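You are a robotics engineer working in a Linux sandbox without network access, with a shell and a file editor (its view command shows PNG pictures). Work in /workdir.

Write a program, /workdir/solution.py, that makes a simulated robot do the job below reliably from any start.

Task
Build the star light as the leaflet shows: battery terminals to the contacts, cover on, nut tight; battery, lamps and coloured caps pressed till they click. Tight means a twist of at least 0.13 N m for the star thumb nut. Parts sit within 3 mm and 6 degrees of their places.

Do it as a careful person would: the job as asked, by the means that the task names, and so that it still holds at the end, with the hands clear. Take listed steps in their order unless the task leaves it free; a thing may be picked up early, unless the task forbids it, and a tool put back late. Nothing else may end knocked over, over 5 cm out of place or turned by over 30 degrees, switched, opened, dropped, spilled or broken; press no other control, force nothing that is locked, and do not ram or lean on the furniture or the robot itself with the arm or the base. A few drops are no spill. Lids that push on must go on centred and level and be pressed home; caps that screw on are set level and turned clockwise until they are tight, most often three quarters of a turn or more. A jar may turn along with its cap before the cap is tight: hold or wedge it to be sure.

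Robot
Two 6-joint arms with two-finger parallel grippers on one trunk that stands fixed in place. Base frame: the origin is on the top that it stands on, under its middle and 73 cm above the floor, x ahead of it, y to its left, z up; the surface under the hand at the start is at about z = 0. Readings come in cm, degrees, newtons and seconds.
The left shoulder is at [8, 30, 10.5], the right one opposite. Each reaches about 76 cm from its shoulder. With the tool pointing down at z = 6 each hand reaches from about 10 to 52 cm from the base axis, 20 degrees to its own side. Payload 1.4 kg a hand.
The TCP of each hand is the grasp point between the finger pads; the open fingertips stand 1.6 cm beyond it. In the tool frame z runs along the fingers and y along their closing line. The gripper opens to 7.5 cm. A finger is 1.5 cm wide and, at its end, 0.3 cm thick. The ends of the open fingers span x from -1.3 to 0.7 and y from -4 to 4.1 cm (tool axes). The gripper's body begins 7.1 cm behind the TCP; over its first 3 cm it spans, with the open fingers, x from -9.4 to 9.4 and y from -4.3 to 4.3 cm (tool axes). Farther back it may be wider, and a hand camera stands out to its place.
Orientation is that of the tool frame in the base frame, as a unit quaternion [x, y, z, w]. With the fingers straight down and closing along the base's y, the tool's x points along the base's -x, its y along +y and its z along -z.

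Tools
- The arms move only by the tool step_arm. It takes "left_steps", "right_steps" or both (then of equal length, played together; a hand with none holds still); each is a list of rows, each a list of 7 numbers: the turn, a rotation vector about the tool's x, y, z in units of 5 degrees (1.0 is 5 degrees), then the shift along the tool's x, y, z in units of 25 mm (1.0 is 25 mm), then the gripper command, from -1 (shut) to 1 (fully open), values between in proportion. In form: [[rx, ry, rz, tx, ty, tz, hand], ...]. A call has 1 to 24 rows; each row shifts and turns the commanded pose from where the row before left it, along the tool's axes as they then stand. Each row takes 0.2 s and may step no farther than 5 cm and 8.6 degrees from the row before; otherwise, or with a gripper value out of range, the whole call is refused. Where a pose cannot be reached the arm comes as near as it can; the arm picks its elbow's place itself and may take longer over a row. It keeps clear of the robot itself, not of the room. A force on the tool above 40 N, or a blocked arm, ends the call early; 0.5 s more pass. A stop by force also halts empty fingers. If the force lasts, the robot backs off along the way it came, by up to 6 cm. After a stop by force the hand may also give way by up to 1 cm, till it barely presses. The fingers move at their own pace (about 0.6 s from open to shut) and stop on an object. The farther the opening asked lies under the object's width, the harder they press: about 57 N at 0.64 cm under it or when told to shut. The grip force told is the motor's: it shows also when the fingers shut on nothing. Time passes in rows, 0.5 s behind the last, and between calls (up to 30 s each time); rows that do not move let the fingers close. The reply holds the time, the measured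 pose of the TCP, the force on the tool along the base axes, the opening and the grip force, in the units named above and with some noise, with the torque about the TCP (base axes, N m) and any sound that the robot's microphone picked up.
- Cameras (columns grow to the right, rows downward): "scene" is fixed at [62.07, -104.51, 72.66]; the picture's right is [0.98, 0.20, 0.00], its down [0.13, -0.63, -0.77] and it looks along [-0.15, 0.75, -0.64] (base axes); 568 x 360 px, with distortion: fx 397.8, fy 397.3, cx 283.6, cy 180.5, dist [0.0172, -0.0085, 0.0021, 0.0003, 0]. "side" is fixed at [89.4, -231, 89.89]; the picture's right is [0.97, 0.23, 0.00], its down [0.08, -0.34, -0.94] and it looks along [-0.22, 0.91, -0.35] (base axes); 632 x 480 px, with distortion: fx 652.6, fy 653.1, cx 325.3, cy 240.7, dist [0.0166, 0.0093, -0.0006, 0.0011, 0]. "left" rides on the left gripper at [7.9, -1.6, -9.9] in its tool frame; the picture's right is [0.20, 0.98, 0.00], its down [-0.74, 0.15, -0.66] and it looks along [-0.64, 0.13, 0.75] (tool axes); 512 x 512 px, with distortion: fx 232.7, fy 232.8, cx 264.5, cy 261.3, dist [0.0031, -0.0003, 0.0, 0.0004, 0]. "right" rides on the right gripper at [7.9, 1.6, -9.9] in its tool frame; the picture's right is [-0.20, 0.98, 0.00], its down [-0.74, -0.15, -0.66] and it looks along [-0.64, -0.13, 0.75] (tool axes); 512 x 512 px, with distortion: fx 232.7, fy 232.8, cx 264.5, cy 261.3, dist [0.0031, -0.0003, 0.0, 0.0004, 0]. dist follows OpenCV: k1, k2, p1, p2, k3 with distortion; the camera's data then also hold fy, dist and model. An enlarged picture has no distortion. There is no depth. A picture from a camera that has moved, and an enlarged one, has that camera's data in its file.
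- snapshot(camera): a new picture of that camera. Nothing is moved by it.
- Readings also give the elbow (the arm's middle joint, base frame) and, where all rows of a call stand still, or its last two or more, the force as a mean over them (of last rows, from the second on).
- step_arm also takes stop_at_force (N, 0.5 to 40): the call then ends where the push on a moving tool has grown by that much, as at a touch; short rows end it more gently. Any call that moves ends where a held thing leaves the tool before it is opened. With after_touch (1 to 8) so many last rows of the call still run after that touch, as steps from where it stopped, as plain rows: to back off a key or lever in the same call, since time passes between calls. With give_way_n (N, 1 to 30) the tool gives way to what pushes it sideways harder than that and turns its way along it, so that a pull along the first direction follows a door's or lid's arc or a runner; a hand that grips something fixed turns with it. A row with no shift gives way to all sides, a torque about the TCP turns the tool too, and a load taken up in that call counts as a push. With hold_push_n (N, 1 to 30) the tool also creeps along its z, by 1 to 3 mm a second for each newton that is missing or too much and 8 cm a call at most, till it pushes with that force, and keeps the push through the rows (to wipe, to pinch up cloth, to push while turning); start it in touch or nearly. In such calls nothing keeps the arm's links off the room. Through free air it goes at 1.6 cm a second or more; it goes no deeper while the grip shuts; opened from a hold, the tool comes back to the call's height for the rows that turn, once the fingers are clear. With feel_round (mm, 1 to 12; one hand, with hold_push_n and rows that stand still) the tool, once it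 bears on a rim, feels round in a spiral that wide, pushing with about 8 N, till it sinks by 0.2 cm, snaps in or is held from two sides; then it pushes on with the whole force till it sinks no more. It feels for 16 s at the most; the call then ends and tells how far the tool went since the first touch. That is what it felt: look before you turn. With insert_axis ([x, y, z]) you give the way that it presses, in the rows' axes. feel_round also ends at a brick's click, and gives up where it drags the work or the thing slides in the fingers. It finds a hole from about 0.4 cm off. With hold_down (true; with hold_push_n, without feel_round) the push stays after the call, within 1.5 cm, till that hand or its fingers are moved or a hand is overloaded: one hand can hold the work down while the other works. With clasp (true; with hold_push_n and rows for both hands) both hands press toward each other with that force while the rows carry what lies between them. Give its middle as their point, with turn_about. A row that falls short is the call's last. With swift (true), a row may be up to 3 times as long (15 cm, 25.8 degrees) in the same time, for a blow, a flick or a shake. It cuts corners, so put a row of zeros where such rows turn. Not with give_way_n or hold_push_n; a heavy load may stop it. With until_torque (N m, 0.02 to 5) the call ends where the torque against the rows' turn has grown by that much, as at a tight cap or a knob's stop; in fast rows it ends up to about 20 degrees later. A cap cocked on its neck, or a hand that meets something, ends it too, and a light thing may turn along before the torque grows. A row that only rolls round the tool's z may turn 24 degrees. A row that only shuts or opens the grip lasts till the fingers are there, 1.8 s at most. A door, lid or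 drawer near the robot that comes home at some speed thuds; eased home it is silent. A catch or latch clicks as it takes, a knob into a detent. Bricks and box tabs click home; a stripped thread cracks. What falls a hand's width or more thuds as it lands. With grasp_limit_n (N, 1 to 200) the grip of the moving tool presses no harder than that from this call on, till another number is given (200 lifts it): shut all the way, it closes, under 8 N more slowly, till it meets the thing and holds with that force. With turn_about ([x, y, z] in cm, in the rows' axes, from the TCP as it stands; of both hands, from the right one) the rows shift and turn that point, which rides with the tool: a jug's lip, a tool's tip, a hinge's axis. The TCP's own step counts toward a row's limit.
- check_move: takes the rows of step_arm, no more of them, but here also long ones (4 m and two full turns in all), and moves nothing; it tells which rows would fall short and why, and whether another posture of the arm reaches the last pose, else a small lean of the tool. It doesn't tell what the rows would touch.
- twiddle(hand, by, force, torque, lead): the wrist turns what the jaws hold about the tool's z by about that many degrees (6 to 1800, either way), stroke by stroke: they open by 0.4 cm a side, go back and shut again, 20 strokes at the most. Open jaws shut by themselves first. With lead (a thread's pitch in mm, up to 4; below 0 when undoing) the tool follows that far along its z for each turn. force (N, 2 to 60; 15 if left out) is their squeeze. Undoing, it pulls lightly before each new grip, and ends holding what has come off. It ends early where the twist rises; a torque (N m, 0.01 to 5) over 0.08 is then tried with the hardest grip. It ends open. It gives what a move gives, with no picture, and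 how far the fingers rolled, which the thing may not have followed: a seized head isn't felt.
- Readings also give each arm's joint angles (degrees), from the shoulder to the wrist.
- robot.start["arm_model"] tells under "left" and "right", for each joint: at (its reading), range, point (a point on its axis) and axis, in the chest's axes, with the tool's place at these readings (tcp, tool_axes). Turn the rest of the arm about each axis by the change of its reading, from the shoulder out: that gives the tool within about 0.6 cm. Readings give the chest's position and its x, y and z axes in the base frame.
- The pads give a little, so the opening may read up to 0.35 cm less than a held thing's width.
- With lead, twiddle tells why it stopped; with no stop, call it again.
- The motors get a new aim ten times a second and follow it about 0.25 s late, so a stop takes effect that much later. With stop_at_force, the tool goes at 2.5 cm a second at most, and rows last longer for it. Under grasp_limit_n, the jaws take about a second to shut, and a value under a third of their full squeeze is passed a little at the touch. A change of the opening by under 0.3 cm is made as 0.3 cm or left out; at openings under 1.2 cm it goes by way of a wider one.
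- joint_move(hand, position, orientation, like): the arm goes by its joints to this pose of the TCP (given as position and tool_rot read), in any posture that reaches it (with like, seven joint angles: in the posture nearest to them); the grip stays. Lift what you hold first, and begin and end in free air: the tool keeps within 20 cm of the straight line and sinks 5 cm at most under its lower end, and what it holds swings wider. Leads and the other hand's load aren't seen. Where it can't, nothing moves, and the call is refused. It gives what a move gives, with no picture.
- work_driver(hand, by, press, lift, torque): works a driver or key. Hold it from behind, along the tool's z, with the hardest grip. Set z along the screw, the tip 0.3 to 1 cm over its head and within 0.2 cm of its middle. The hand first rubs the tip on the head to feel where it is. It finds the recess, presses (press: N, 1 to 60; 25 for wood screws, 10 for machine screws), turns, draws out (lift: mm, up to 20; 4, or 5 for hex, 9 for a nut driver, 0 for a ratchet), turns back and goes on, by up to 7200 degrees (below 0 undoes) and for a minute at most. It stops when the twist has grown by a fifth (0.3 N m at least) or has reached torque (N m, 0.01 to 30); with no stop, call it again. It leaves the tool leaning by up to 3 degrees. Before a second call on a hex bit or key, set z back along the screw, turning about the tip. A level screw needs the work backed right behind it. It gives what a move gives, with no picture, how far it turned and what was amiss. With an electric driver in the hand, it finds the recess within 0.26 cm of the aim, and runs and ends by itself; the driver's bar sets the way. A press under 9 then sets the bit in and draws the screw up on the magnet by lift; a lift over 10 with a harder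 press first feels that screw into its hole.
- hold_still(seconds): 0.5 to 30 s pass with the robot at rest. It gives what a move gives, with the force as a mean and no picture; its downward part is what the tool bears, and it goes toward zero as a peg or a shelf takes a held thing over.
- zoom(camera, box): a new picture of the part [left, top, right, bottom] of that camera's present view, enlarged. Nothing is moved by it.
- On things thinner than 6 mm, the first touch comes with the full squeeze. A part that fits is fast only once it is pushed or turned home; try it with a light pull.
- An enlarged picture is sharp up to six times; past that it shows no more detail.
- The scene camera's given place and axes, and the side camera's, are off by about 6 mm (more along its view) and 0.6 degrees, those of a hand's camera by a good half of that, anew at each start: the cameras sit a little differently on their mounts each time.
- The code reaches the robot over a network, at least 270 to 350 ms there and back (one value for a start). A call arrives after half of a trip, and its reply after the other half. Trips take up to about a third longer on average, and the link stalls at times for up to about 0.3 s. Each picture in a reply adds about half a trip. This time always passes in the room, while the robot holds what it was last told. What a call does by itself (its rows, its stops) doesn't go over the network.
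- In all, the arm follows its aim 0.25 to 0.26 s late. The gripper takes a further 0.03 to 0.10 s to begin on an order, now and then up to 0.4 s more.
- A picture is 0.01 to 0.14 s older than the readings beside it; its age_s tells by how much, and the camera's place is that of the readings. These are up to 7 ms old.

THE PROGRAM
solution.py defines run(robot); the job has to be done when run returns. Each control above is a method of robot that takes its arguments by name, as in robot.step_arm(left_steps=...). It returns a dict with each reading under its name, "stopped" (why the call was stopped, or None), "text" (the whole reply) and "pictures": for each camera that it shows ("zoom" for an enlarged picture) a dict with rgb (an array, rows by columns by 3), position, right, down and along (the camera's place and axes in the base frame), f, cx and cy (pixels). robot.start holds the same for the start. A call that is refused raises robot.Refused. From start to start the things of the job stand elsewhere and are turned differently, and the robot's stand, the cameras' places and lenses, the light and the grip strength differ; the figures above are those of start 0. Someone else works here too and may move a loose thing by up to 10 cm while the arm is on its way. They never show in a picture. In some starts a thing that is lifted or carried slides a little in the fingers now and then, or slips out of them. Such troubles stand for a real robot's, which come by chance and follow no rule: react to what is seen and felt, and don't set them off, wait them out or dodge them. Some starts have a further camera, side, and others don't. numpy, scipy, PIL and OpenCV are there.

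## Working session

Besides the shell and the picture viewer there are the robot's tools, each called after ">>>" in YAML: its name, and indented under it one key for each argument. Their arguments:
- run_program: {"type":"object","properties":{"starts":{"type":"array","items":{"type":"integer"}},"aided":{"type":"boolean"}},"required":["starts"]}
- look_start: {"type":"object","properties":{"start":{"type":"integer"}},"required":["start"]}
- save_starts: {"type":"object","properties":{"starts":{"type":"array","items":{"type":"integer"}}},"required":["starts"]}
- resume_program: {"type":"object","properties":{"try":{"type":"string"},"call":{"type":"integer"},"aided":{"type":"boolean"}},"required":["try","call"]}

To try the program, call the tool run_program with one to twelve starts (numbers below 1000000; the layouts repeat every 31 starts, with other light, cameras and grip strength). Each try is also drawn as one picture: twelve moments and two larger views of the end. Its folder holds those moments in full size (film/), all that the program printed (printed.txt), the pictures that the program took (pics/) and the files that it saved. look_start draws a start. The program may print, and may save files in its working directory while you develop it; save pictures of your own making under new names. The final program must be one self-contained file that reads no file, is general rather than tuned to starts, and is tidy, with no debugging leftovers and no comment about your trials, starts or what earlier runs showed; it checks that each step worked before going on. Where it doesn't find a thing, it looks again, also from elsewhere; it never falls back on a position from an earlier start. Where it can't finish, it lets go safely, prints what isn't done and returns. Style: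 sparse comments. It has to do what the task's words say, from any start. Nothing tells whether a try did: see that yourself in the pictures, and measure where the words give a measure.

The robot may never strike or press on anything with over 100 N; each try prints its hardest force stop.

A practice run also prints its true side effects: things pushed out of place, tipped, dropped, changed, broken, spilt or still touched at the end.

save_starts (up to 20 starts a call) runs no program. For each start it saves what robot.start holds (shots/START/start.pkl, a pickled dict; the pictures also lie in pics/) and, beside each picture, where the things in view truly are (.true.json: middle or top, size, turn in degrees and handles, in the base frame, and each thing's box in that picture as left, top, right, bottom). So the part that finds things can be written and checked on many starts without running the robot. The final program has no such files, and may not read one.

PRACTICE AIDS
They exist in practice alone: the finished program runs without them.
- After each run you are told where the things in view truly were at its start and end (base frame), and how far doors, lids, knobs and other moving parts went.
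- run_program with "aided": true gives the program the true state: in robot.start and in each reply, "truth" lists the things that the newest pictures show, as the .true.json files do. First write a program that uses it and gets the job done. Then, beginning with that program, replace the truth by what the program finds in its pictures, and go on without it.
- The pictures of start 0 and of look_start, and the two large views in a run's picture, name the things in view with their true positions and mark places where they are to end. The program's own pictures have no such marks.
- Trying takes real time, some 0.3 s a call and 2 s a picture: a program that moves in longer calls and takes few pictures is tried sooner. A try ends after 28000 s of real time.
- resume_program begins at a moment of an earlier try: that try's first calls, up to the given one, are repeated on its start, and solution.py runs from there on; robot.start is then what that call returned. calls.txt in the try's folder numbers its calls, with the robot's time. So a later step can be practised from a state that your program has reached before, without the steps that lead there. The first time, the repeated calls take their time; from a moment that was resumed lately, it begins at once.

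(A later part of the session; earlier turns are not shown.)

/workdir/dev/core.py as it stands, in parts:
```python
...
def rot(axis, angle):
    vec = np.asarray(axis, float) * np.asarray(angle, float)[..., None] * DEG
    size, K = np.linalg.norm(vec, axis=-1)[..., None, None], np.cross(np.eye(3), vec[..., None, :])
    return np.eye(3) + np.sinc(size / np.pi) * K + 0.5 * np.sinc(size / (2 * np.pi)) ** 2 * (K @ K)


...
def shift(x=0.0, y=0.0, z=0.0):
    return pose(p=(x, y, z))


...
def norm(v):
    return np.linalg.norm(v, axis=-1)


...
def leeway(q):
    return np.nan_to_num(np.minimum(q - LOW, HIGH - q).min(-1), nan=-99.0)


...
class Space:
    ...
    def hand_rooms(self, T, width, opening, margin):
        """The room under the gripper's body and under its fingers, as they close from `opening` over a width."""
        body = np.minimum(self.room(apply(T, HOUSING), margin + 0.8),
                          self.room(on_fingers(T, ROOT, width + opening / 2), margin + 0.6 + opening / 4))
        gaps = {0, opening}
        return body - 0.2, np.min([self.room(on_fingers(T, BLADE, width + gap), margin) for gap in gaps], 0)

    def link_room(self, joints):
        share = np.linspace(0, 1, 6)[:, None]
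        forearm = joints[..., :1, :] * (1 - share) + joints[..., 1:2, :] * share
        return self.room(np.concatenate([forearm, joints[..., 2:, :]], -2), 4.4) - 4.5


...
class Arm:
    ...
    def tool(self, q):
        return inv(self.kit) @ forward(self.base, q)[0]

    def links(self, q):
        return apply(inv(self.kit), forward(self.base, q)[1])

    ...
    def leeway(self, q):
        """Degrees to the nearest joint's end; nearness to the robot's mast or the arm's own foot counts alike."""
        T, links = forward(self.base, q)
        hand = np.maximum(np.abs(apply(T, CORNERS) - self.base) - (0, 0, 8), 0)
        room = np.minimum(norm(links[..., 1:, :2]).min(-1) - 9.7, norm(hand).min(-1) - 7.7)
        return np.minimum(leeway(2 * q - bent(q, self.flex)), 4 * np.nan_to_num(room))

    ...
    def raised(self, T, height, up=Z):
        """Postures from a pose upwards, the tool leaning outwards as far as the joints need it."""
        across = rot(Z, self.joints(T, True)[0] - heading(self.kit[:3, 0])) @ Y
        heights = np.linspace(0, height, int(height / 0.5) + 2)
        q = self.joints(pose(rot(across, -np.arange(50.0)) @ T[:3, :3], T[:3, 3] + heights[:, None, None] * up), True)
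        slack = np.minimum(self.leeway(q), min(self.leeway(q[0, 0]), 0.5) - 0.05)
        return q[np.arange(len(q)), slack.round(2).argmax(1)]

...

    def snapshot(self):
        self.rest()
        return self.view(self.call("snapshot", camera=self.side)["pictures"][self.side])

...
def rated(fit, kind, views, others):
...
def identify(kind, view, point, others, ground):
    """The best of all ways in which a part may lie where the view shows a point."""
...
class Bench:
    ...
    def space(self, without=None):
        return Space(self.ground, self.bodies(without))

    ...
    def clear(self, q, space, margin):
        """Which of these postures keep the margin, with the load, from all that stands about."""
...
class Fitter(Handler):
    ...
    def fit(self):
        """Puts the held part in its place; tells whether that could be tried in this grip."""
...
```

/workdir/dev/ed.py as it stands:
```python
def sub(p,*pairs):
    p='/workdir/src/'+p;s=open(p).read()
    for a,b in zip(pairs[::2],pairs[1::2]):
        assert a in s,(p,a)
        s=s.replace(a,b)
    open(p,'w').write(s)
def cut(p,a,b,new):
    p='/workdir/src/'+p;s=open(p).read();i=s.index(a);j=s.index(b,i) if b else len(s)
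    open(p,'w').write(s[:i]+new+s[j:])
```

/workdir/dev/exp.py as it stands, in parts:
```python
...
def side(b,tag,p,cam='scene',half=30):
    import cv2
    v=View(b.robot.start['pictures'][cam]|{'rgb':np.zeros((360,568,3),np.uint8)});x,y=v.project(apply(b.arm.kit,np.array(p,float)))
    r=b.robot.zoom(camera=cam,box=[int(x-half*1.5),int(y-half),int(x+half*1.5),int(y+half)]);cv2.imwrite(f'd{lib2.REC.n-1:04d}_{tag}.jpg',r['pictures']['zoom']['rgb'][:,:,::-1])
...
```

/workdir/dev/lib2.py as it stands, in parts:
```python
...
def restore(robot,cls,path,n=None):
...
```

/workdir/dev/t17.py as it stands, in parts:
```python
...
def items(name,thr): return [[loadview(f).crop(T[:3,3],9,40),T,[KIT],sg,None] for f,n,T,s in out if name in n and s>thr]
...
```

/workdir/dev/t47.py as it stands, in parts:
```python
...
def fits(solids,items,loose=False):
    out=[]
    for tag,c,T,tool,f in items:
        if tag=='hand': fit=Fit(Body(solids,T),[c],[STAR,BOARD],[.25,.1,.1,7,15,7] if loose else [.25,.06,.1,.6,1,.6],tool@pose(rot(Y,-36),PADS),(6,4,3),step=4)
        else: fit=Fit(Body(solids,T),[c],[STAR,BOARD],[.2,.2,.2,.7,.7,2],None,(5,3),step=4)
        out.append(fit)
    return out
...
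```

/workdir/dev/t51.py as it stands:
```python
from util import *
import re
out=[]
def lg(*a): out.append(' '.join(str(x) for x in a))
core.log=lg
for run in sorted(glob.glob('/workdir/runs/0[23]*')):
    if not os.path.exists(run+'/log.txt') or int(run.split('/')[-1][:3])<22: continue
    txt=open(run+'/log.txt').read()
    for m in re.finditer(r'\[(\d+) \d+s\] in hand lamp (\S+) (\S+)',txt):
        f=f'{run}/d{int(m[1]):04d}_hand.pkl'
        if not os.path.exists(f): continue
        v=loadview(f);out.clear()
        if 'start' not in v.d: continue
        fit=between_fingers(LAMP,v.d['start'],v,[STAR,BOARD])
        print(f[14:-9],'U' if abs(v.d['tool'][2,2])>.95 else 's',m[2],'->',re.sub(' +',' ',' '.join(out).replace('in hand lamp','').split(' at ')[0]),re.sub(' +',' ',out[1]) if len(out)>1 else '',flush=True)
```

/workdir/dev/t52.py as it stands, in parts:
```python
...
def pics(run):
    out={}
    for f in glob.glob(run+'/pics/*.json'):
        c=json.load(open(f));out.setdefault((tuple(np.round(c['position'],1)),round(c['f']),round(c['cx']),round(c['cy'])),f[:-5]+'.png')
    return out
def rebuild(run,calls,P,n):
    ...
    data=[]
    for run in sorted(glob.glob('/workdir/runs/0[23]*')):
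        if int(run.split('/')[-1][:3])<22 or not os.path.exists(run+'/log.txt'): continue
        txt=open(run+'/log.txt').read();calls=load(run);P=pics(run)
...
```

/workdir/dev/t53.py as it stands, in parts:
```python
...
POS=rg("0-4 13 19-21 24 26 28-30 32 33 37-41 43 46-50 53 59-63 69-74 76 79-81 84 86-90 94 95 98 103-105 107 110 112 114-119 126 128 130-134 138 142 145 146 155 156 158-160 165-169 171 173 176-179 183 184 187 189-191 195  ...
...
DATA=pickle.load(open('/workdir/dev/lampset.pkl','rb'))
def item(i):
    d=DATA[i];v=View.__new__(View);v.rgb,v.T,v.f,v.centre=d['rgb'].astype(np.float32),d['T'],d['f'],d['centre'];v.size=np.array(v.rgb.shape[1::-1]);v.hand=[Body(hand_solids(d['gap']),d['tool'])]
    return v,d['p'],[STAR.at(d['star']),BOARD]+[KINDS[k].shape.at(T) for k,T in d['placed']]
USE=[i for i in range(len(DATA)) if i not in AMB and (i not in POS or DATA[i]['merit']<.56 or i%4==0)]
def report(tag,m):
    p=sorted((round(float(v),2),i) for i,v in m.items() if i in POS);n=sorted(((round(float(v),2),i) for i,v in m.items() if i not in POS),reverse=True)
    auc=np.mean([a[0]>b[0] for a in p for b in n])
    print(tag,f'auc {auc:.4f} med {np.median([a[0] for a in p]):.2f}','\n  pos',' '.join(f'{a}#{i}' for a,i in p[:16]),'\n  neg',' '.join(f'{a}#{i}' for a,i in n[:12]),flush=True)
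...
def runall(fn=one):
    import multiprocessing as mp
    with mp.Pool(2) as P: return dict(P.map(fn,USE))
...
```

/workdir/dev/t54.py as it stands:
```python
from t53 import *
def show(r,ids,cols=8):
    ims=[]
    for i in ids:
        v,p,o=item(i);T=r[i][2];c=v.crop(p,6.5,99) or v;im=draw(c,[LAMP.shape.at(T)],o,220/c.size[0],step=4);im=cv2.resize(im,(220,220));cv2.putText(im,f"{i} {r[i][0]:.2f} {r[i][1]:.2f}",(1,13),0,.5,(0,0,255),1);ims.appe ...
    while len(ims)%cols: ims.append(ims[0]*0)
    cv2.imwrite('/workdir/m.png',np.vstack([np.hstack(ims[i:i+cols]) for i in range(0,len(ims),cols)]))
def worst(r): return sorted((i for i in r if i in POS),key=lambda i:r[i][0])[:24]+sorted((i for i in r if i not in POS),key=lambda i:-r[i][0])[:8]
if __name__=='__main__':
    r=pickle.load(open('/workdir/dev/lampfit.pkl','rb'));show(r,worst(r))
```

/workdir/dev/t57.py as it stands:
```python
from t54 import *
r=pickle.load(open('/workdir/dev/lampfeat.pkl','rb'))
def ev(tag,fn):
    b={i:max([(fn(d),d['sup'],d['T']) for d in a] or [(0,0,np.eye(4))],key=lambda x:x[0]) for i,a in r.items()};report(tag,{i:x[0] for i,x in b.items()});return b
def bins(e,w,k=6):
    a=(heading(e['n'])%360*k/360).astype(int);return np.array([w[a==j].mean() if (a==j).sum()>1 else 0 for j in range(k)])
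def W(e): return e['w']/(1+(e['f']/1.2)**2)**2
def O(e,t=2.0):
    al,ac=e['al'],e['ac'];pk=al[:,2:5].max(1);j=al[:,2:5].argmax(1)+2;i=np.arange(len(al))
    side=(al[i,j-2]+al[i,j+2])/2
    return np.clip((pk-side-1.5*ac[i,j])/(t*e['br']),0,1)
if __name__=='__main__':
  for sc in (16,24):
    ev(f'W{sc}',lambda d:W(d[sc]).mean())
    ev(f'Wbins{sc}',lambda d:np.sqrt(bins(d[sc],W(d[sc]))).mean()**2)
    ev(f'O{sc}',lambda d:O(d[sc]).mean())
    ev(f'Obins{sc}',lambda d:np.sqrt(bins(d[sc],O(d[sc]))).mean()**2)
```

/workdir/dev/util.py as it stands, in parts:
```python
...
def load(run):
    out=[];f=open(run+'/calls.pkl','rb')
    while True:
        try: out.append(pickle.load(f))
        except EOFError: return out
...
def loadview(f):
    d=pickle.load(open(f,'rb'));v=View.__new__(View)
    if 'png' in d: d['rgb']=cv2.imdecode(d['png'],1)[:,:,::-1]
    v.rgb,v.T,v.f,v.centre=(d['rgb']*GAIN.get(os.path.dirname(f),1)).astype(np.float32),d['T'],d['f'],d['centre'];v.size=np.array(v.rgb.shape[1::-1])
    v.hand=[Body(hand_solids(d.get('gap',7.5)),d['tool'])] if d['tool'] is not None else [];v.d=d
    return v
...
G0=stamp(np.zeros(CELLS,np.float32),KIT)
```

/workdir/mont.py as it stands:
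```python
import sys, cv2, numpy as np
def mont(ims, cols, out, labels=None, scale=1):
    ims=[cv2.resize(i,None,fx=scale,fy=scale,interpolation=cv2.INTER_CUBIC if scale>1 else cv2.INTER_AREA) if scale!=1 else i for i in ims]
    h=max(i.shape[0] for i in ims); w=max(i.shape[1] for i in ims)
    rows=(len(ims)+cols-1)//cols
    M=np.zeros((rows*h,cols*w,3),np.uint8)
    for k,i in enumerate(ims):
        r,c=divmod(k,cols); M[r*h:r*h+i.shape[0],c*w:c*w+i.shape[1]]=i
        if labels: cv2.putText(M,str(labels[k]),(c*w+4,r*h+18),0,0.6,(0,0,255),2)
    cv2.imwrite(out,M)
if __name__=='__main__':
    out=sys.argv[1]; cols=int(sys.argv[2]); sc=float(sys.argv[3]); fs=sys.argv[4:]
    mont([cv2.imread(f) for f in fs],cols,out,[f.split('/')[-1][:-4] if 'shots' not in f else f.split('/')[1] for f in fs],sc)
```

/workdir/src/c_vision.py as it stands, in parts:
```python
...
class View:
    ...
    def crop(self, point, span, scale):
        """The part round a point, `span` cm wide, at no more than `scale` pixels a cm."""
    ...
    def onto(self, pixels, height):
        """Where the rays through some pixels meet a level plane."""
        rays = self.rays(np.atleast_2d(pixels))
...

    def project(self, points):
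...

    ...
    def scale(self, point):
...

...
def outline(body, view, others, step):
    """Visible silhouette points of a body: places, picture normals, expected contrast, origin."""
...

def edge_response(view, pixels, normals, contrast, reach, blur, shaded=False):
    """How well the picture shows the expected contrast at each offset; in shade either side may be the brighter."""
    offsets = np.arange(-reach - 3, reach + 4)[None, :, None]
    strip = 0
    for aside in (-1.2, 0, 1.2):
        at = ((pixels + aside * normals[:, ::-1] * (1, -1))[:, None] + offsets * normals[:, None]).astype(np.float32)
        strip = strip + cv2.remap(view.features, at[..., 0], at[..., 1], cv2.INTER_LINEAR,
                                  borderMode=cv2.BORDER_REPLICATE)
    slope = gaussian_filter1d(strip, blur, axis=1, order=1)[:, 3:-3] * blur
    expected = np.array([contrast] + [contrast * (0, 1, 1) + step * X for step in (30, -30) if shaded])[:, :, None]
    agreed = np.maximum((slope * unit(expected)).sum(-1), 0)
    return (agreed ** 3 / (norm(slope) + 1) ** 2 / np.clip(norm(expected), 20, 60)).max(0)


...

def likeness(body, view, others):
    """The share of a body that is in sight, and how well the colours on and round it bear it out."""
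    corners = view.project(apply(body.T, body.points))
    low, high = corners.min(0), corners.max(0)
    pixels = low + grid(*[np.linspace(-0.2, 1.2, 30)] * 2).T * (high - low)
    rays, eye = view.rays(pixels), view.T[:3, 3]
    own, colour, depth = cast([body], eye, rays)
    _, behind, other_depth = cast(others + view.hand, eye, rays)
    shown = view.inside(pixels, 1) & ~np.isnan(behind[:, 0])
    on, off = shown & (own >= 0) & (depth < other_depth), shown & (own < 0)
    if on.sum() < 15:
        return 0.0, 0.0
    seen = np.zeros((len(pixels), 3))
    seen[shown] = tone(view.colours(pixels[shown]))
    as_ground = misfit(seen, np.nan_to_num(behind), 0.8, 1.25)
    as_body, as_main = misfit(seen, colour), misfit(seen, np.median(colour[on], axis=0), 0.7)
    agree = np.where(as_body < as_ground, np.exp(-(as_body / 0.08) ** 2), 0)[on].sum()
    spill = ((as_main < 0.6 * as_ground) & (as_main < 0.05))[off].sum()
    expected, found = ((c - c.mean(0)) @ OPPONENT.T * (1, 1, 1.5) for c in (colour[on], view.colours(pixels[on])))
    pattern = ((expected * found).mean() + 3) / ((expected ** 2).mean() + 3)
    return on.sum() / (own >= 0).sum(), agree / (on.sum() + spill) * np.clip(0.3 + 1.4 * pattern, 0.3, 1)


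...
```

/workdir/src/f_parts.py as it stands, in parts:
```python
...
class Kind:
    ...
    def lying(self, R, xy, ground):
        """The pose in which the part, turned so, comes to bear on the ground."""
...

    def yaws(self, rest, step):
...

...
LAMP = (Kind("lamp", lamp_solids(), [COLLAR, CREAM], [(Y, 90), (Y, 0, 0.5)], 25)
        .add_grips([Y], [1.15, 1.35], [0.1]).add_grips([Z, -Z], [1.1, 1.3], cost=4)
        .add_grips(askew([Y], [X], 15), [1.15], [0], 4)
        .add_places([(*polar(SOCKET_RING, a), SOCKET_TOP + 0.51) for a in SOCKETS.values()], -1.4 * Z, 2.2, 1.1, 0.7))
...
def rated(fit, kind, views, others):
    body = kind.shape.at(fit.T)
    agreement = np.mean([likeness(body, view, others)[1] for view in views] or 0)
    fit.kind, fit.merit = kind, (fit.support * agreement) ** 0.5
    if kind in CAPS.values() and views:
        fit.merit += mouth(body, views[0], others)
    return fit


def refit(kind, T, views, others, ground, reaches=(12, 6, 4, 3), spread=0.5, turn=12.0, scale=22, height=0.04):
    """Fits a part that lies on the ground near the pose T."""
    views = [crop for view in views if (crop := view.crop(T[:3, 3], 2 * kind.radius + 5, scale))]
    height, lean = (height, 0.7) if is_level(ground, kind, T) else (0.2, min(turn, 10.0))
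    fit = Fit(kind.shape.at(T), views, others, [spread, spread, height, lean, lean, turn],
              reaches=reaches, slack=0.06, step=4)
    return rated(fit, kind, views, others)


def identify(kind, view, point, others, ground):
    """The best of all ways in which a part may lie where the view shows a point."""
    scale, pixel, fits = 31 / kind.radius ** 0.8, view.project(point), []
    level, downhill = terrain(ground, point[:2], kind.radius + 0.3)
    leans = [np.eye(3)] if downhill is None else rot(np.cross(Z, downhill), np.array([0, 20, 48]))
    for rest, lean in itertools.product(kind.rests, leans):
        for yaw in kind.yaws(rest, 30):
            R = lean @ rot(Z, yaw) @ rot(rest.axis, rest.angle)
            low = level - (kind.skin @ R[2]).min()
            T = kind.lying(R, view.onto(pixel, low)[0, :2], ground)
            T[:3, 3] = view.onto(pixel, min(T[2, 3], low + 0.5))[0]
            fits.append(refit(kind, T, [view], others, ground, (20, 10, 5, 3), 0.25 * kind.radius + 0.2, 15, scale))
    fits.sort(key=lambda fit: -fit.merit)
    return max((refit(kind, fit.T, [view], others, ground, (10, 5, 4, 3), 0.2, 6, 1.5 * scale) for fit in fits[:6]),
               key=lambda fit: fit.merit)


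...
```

```bash
cd /workdir && cat > dev/t58.py <<'E'
from t57 import *
def Q(e):
    al=e['al'];return np.median(np.minimum(al[:,0],al[:,6]))/e['br']
ev('O*agree',lambda d:np.sqrt(O(d[24]).mean()*d['agree']))
ev('O2*agree',lambda d:(O(d[24]).mean()**2*d['agree'])**(1/3))
ev('O3*agree',lambda d:(O(d[24]).mean()**3*d['agree'])**(1/4))
for t in (1,3):
    ev(f'O{t}',lambda d:(O(d[24],t).mean()**3*d['agree'])**(1/4))
def O2(e,k):
    al,ac=e['al'],e['ac'];pk=al[:,2:5].max(1);j=al[:,2:5].argmax(1)+2;i=np.arange(len(al))
    return (pk/(pk+k*(ac[i,j]+.4*e['br'])))
def O3(e,k):
    al,ac=e['al'],e['ac'];pk=al[:,2:5].max(1);j=al[:,2:5].argmax(1)+2;i=np.arange(len(al))
    return pk>k*ac[i,j]+(al[i,j-2]+al[i,j+2])/2+.3*e['br']
for k in (2,3,4): ev(f'thr{k}',lambda d:O3(d[24],k).mean());ev(f'thr{k} agree',lambda d:(O3(d[24],k).mean()**3*d['agree'])**.25)
E
cd dev && python3 t58.py | cut -c1-170
```

```text
O*agree auc 0.9878 med 0.71 
  pos 0.36#247 0.37#233 0.42#13 0.42#38 0.47#142 0.47#145 0.48#80 0.48#81 0.48#199 0.48#259 0.49#115 0.49#243 0.5#187 0.5#244 0.51#200 0.52#195 
  neg 0.53#198 0.52#135 0.49#230 0.48#263 0.48#252 0.45#212 0.45#174 0.44#58 0.43#229 0.43#149 0.43#99 0.42#97
O2*agree auc 0.9925 med 0.71 
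  pos 0.33#233 0.4#38 0.43#247 0.48#13 0.49#80 0.49#195 0.49#199 0.51#259 0.53#81 0.53#187 0.55#115 0.55#142 0.55#200 0.55#243 0.56#37 0.57#145 
  neg 0.51#135 0.5#230 0.48#263 0.48#252 0.48#198 0.45#229 0.44#174 0.44#164 0.42#212 0.42#211 0.42#102 0.42#58
O3*agree auc 0.9919 med 0.72 
  pos 0.31#233 0.39#38 0.47#195 0.47#247 0.49#80 0.5#199 0.52#13 0.53#259 0.55#81 0.55#187 0.56#37 0.56#200 0.59#115 0.59#142 0.59#243 0.61#224 
  neg 0.51#135 0.5#230 0.48#263 0.47#252 0.47#164 0.46#229 0.46#198 0.43#174 0.43#102 0.42#250 0.42#231 0.42#212
O1 auc 0.9931 med 0.74 
  pos 0.32#233 0.42#38 0.47#195 0.49#247 0.51#80 0.53#13 0.53#199 0.55#259 0.57#37 0.57#81 0.57#187 0.57#200 0.6#115 0.6#142 0.61#243 0.63#145 
  neg 0.51#135 0.5#230 0.48#263 0.48#252 0.48#164 0.46#229 0.46#198 0.44#102 0.43#231 0.43#212 0.43#211 0.43#174
O3 auc 0.9908 med 0.70 
  pos 0.3#233 0.37#38 0.45#247 0.46#195 0.48#80 0.48#199 0.5#13 0.51#259 0.53#187 0.54#37 0.54#81 0.56#200 0.58#115 0.58#142 0.58#224 0.58#243 
  neg 0.51#135 0.5#230 0.47#263 0.47#252 0.47#164 0.46#198 0.45#229 0.43#174 0.43#102 0.42#231 0.42#212 0.42#211
thr2 auc 0.9848 med 0.70 
  pos 0.25#233 0.33#38 0.4#195 0.48#80 0.49#199 0.52#37 0.53#63 0.53#259 0.56#187 0.57#247 0.58#208 0.59#13 0.59#24 0.6#70 0.6#81 0.61#104 
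  neg 0.55#164 0.49#231 0.48#263 0.48#252 0.48#230 0.48#135 0.48#102 0.46#197 0.45#174 0.45#163 0.44#151 0.43#229
thr2 agree auc 0.9918 med 0.69 
  pos 0.3#233 0.37#38 0.45#195 0.45#247 0.47#80 0.48#199 0.49#13 0.49#259 0.52#81 0.52#187 0.53#37 0.56#200 0.56#243 0.57#63 0.57#115 0.58#142 
  neg 0.49#135 0.46#164 0.45#230 0.45#198 0.44#263 0.44#252 0.43#174 0.43#102 0.42#229 0.42#211 0.41#231 0.41#58
thr3 auc 0.9737 med 0.59 
  pos 0.23#38 0.23#233 0.32#195 0.38#247 0.4#199 0.41#187 0.43#80 0.44#63 0.45#13 0.45#24 0.45#37 0.45#259 0.46#261 0.47#70 0.47#81 0.47#224 
  neg 0.52#164 0.46#230 0.46#197 0.45#263 0.44#252 0.43#211 0.41#231 0.41#35 0.4#251 0.4#102 0.39#198 0.39#174
thr3 agree auc 0.9822 med 0.61 
  pos 0.28#38 0.28#233 0.33#247 0.35#195 0.4#13 0.41#187 0.42#199 0.43#80 0.44#81 0.44#243 0.44#259 0.48#37 0.48#224 0.48#244 0.49#70 0.5#63 
  neg 0.45#198 0.44#164 0.42#263 0.42#211 0.41#252 0.41#230 0.4#58 0.39#135 0.38#149 0.38#102 0.38#99 0.37#231
thr4 auc 0.9529 med 0.50 
  pos 0.15#233 0.18#38 0.27#247 0.32#195 0.33#187 0.34#80 0.34#199 0.35#63 0.36#37 0.36#261 0.39#70 0.39#160 0.39#224 0.4#13 0.4#24 0.4#84 
  neg 0.49#164 0.46#197 0.45#230 0.43#211 0.42#252 0.41#263 0.4#251 0.39#231 0.39#198 0.39#35 0.38#102 0.37#151
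thr4 agree auc 0.9684 med 0.54 
  pos 0.21#233 0.23#38 0.26#247 0.33#195 0.35#187 0.36#80 0.37#13 0.37#199 0.39#243 0.4#37 0.4#259 0.41#63 0.41#81 0.41#224 0.41#244 0.41#261 
  neg 0.45#198 0.42#211 0.42#164 0.41#230 0.4#252 0.39#263 0.39#58 0.38#99 0.37#218 0.37#149 0.36#231 0.36#102
```

```bash
cd /workdir && python3 - <<'E'
import sys; sys.path.insert(0,'/workdir/dev')
from ed import *
cut('c_vision.py','def edge_response','    expected = np.array([contrast]','''def strips(view, pixels, normals, reach):
    """The picture across some edge points, in three strips side by side."""
    across, along = pixels[:, None] + np.arange(-reach, reach + 1)[:, None] * normals[:, None], normals[:, None, ::-1]
    return [cv2.remap(view.features, np.float32(across + along * (aside, -aside)), None, cv2.INTER_LINEAR,
                      borderMode=cv2.BORDER_REPLICATE) for aside in (-1.2, 0, 1.2)]


def edge_response(view, pixels, normals, contrast, reach, blur, shaded=False):
    """How well the picture shows the expected contrast at each offset; in shade either side may be the brighter."""
    slope = gaussian_filter1d(sum(strips(view, pixels, normals, reach + 3)), blur, axis=1, order=1)[:, 3:-3] * blur
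''')
sub('c_vision.py','def likeness(','''def crispness(body, view, others):
    """The share of a body's outline along which an edge runs, however faint."""
    view = view.crop(body.p, 8, 24)
    if view is None or len((edge := outline(body, view, others, 2))[0]) < 8:
        return 0.0
    left, middle, right = (strip * (1.5, 1, 1) for strip in strips(view, view.project(edge[0]), edge[1], 6))
    across = norm(gaussian_filter1d(left + middle + right, 1, axis=1, order=1)) / 3
    along = norm(gaussian_filter1d(left - right, 1, axis=1)) / 2.4
    ridge = across[:, 5:8] - (across[:, 3:6] + across[:, 7:10]) / 2 - 1.5 * along[:, 5:8]
    return np.clip(ridge.max(1) * 110 / max(np.median(middle[..., 0]), 30), 0, 1).mean()


def likeness(''')
sub('f_parts.py','''    fit.kind, fit.merit = kind, (fit.support * agreement) ** 0.5
''','''    support = crispness(body, views[0], others) ** 2 if kind is LAMP and views else fit.support
    fit.kind, fit.merit = kind, (support * agreement) ** 0.5
''','''              reaches=reaches, slack=0.06, step=4)''','''              reaches=reaches, slack=0.06, step=4, shaded=kind is LAMP)''')
cut('f_parts.py','    for rest, lean in itertools.product(kind.rests, leans):','            fits.append(refit','''    spots = (0 * Z, 0.9 * Z) if kind is LAMP else (0 * Z,)
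    for rest, lean, spot in itertools.product(kind.rests, leans, spots):
        for yaw in kind.yaws(rest, 30):
            R = lean @ rot(Z, yaw) @ rot(rest.axis, rest.angle)
            low, seen = level - (kind.skin @ R[2]).min(), R @ spot
            T = kind.lying(R, (view.onto(pixel, low + seen[2])[0] - seen)[:2], ground)
            T[:3, 3] = view.onto(pixel, min(T[2, 3], low + 0.5) + seen[2])[0] - seen
''')
sub('f_parts.py','"""The best of all ways in which a part may lie where the view shows a point."""','"""The best of all ways in which a part may lie where the view shows its middle, or a lamp\'s dome."""')
E
python3 build.py; cat > dev/t59.py <<'E'
from t54 import *
r=runall();report('new',{i:a[0] for i,a in r.items()});show(r,worst(r))
E
cd dev; time python3 t59.py
```

```text
new auc 0.9924 med 0.64 
  pos 0.19#233 0.24#38 0.31#247 0.33#195 0.34#199 0.35#13 0.36#80 0.38#145 0.39#37 0.39#81 0.39#259 0.4#187 0.41#200 0.43#142 0.44#115 0.45#219 
  neg 0.39#230 0.35#212 0.34#198 0.32#252 0.31#164 0.29#263 0.29#229 0.28#174 0.28#102 0.28#58 0.27#231 0.27#211
real	2m13.093s
user	4m18.926s
sys	0m0.213s
```

```bash
cd /workdir && cat > dev/t60.py <<'E'
from t54 import *
import t52,re
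def wide(i):
    d=DATA[i];r,n=d['name'].split(':');run='/workdir/runs/'+r.replace('s','_start');calls=load(run);n=int(n)
    m=max(c[0] for c in calls if c[0]<n and c[1]=='snapshot');x=t52.rebuild(run,calls,t52.pics(run),m)
    if x is None: return i,(0,)
    v,p,o=item(i);return i,(identify(LAMP,x[0],p,o,G0).merit,x[0].scale(p))
import t53
t53.USE[:]=[i for i in t53.USE if DATA[i]['cand'] and (i in POS or i%3==0)]
r=runall(wide);report('wide',{i:a[0] for i,a in r.items()});print(np.sort([a[0] for i,a in r.items() if i not in POS]).round(2))
ms=[]
for run in sorted(glob.glob('/workdir/runs/030*')):
    for m in re.finditer(r'\[(\d+) \d+s\] sits lamp (\S+)',open(run+'/log.txt').read()):
        v=loadview(f'{run}/d{int(m[1]):04d}_sits.pkl');T=v.d['bodies'][0];c=[v.crop(T[:3,3],7,34)];S=STAR.at(T@inv(min(LAMP.places,key=lambda P:norm(P[:3,3]-T[:3,3]))))
        S=STAR.at(shift(*S.T[:2,3]))
        f=rated(Fit(LAMP.shape.at(T),c,[S,BOARD],[.2,.2,.2,3,3,3],reaches=(16,8,4,3),step=4),LAMP,c,[S,BOARD]);ms.append(f'{m[2]}>{f.merit:.2f}')
print(' '.join(ms))
E
cd dev; time python3 t60.py;  python3 t51.py | awk '{printf "%s%s/%s ", $2,$5,($0~/ or /? gensub(/.* or ([0-9.]*) .*/,"\\1",1):"-")}'
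```

```text
wide auc 0.9473 med 0.44 
  pos 0.2#257 0.21#76 0.23#275 0.26#233 0.27#24 0.27#59 0.29#38 0.3#63 0.3#187 0.32#2 0.34#110 0.34#179 0.34#208 0.35#219 0.35#224 0.36#89 
  neg 0.44#135 0.35#198 0.33#252 0.32#174 0.31#102 0.3#186 0.29#57 0.29#42 0.27#231 0.24#150 0.24#78 0.24#9
[0.04 0.06 0.09 0.1  0.1  0.11 0.12 0.12 0.13 0.14 0.15 0.15 0.15 0.15 0.15 0.16 0.16 0.16 0.17 0.17 0.18 0.18 0.19 0.19 0.19 0.2  0.2  0.21 0.21 0.21 0.22 0.24 0.24 0.24 0.27 0.29 0.29 0.3  0.31
 0.32 0.33 0.35 0.44]
0.67>0.72 0.68>0.74 0.72>0.76 0.65>0.73 0.72>0.76 0.68>0.72 0.69>0.75 0.64>0.71 0.64>0.76 0.68>0.75 0.03>0.02 0.69>0.74 0.69>0.73 0.68>0.74 0.72>0.74 0.66>0.74 0.7>0.73 0.74>0.77 0.0>0.00 0.7>0.76 0.67>0.74 0.68>0.72 0.72>0.77 0.69>0.78 0.66>0.72 0.73>0.76 0.67>0.74 0.7>0.77 0.7>0.76 0.57>0.67 0.64>0.71 0.71>0.79 0.7>0.75 0.64>0.72 0.64>0.76 0.59>0.67 0.61>0.69 0.77>0.89 0.69>0.71 0.67>0.75 0.64>0.77 0.68>0.72 0.7>0.75 0.67>0.75 0.68>0.78 0.62>0.74 0.63>0.75 0.68>0.73 0.61>0.68
s0.39/0.43 s0.33/0.49 s0.38/0.54 s0.37/0.45 s0.54/0.47 s0.32/0.42 s0.38/0.64 s0.61/- s0.5/0.63 s0.5/0.53 U0.61/- s0.37/0.5 s0.38/0.42 s0.5/0.62 s0.15/0.17 s0.42/0.56 s0.47/0.71 s0.33/0.51 s0.4/0.51 s0.62/- s0.35/0.51 s0.43/0.65 s0.38/0.45 s0.57/0.48 U0.41/0.45 s0.3/0.51 s0.38/0.53 s0.46/0.39 s0.38/0.47 s0.43/0.62 s0.3/0.47 s0.36/0.49 s0.34/0.41 s0.53/0.7 s0.47/0.41 s0.38/0.4 s0.52/0.52 s0.42/0.46 s0.31/0.51 s0.33/0.44 s0.41/0.46 s0.15/0.15 s0.38/0.5 s0.41/0.54 s0.42/0.53 s0.48/0.61 s0.6/- s0.14/0.15 s0.43/0.51 s0.46/0.75 s0.45/0.49 s0.51/0.49 s0.49/0.55 s0.33/0.53 U0.34/0.36 s0.46/0.59 U0.45/0.44 s0.41/0.4 s0.39/0.47 s0.47/0.48 s0.29/0.55 s0.62/- s0.35/0.59 U0.49/0.49 s0.47/0.51 U0.39/0.39 s0.51/0.64 s0.35/0.47 U0.3/0.35 U0.23/0.37 s0.44/0.58 U0.39/0.4 s0.44/0.48 s0.47/0.47 s0.44/0.51 s0.36/0.47 s0.43/0.54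 s0.51/0.55 s0.53/0.72 s0.45/0.68 s0.34/0.39 s0.36/0.48 U0.33/0.36 s0.38/0.57 s0.41/0.53 s0.61/- s0.4/0.5 s0.41/0.52 U0.41/0.41 s0.44/0.55 U0.41/0.4 s0.38/0.53 s0.37/0.45 U0.52/0.54 s0.34/0.53 s0.39/0.48 
real	0m55.520s
user	1m38.441s
sys	0m0.517s
```

```bash
cd /workdir && cat > dev/t61.py <<'E'
from util import *
import lib2
run='/workdir/runs/030_start10';calls=load(run)
class R:
    start={};Refused=Exception
os.chdir('/tmp');b=lib2.restore(R(),Builder,run+'/cp558.pkl');lib2.REC=None
arm=b.arm
for n in (558,560,563,564,565,570):
    arm.reply=[c[3] for c in calls if c[0]<=n and 'right_position' in c[3]][-1];arm.opening=arm.width
    up=arm.raised(arm.T,18);sp=b.space()
    print(n,arm.T[:3,3],arm.q,arm.leeway(up)[::6],b.clear(up,sp,.6).astype(int)[::3],[r[::6] for r in sp.hand_rooms(arm.tool(up),arm.width,0,.6)],sp.link_room(arm.links(up))[::6])
E
cd dev; python3 t61.py
```

```text
558 [ 5.35 -6.38  9.41] [-1.92 21.45 86.01 73.51 90.16 91.66] [10.84  4.2   1.42  1.26  1.04  0.79  0.54] [1 1 1 1 1 1 1 1 1 1 1 1 1] [array([ 7.12, 10.04, 12.86, 16.31, 19.04, 21.91, 24.88]), array([ 2.46,  5.38,  8.2 , 10.82, 13.55, 16.29, 19.04])] [15.87 18.79 14.98 15.47 15.8  16.02 16.15]
560 [-47.08 -10.39   8.17] [84.01 36.36 69.43 82.71 77.92 55.18] [ 1.6   0.6   0.67  0.47  1.58  0.94 -1.07] [1 1 0 0 0 0 0 0 0 0 0 0 0] [array([ 9.99, -3.99, -7.08, -7.84, -7.59, -5.81, -6.98]), array([ 6.46,  9.28, 12.02, 14.79, 17.54, 20.34, 21.62])] [17.25 19.16 20.64 28.16 14.85 15.22 16.28]
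563 [-47.08 -10.39   8.17] [84.01 36.36 69.43 82.71 77.92 55.18] [ 1.6   0.6   0.67  0.47  1.58  0.94 -1.07] [1 1 0 0 0 0 0 0 0 0 0 0 0] [array([ 9.99, -3.99, -7.08, -7.84, -7.59, -5.81, -6.98]), array([ 6.46,  9.28, 12.02, 14.79, 17.54, 20.34, 21.62])] [17.25 19.16 20.64 28.16 14.85 15.22 16.28]
564 [-47.09 -10.38   8.16] [84.01 36.39 69.38 82.72 77.92 55.19] [ 1.59  0.58  0.65  0.46  1.57  0.95 -1.06] [1 1 0 0 0 0 0 0 0 0 0 0 0] [array([ 9.99, -3.99, -7.09, -7.84, -7.59, -5.81, -6.98]), array([ 6.46,  9.27, 12.02, 14.79, 17.54, 20.34, 21.62])] [17.25 19.15 20.64 28.16 14.85 15.22 16.28]
565 [-47.2  -10.35  11.23] [84.02 32.11 68.37 83.55 77.79 55.08] [ 0.79  0.86  0.68  1.81  0.7  -1.03 -1.1 ] [0 0 0 0 0 0 0 0 0 0 0 0 0] [array([-3.86, -6.97, -7.74, -7.5 , -5.92, -4.57, -4.  ]), array([ 9.4 , 12.15, 14.92, 17.67, 20.47, 22.32, 24.66])] [19.27 20.39 27.17 14.86 15.23 15.32 16.12]
570 [-47.26 -10.37  11.34] [84.08 31.95 68.34 83.5  77.7  55.17] [ 0.84  0.91  0.72  1.85  0.49 -1.21 -1.25] [0 0 0 0 0 0 0 0 0 0 0 0 0] [array([-3.76, -6.87, -8.33, -7.4 , -5.83, -4.47, -3.74]), array([ 9.5 , 12.25, 15.02, 17.78, 19.86, 22.38, 24.64])] [18.71 20.47 27.27 14.88 15.24 15.33 16.05]
```

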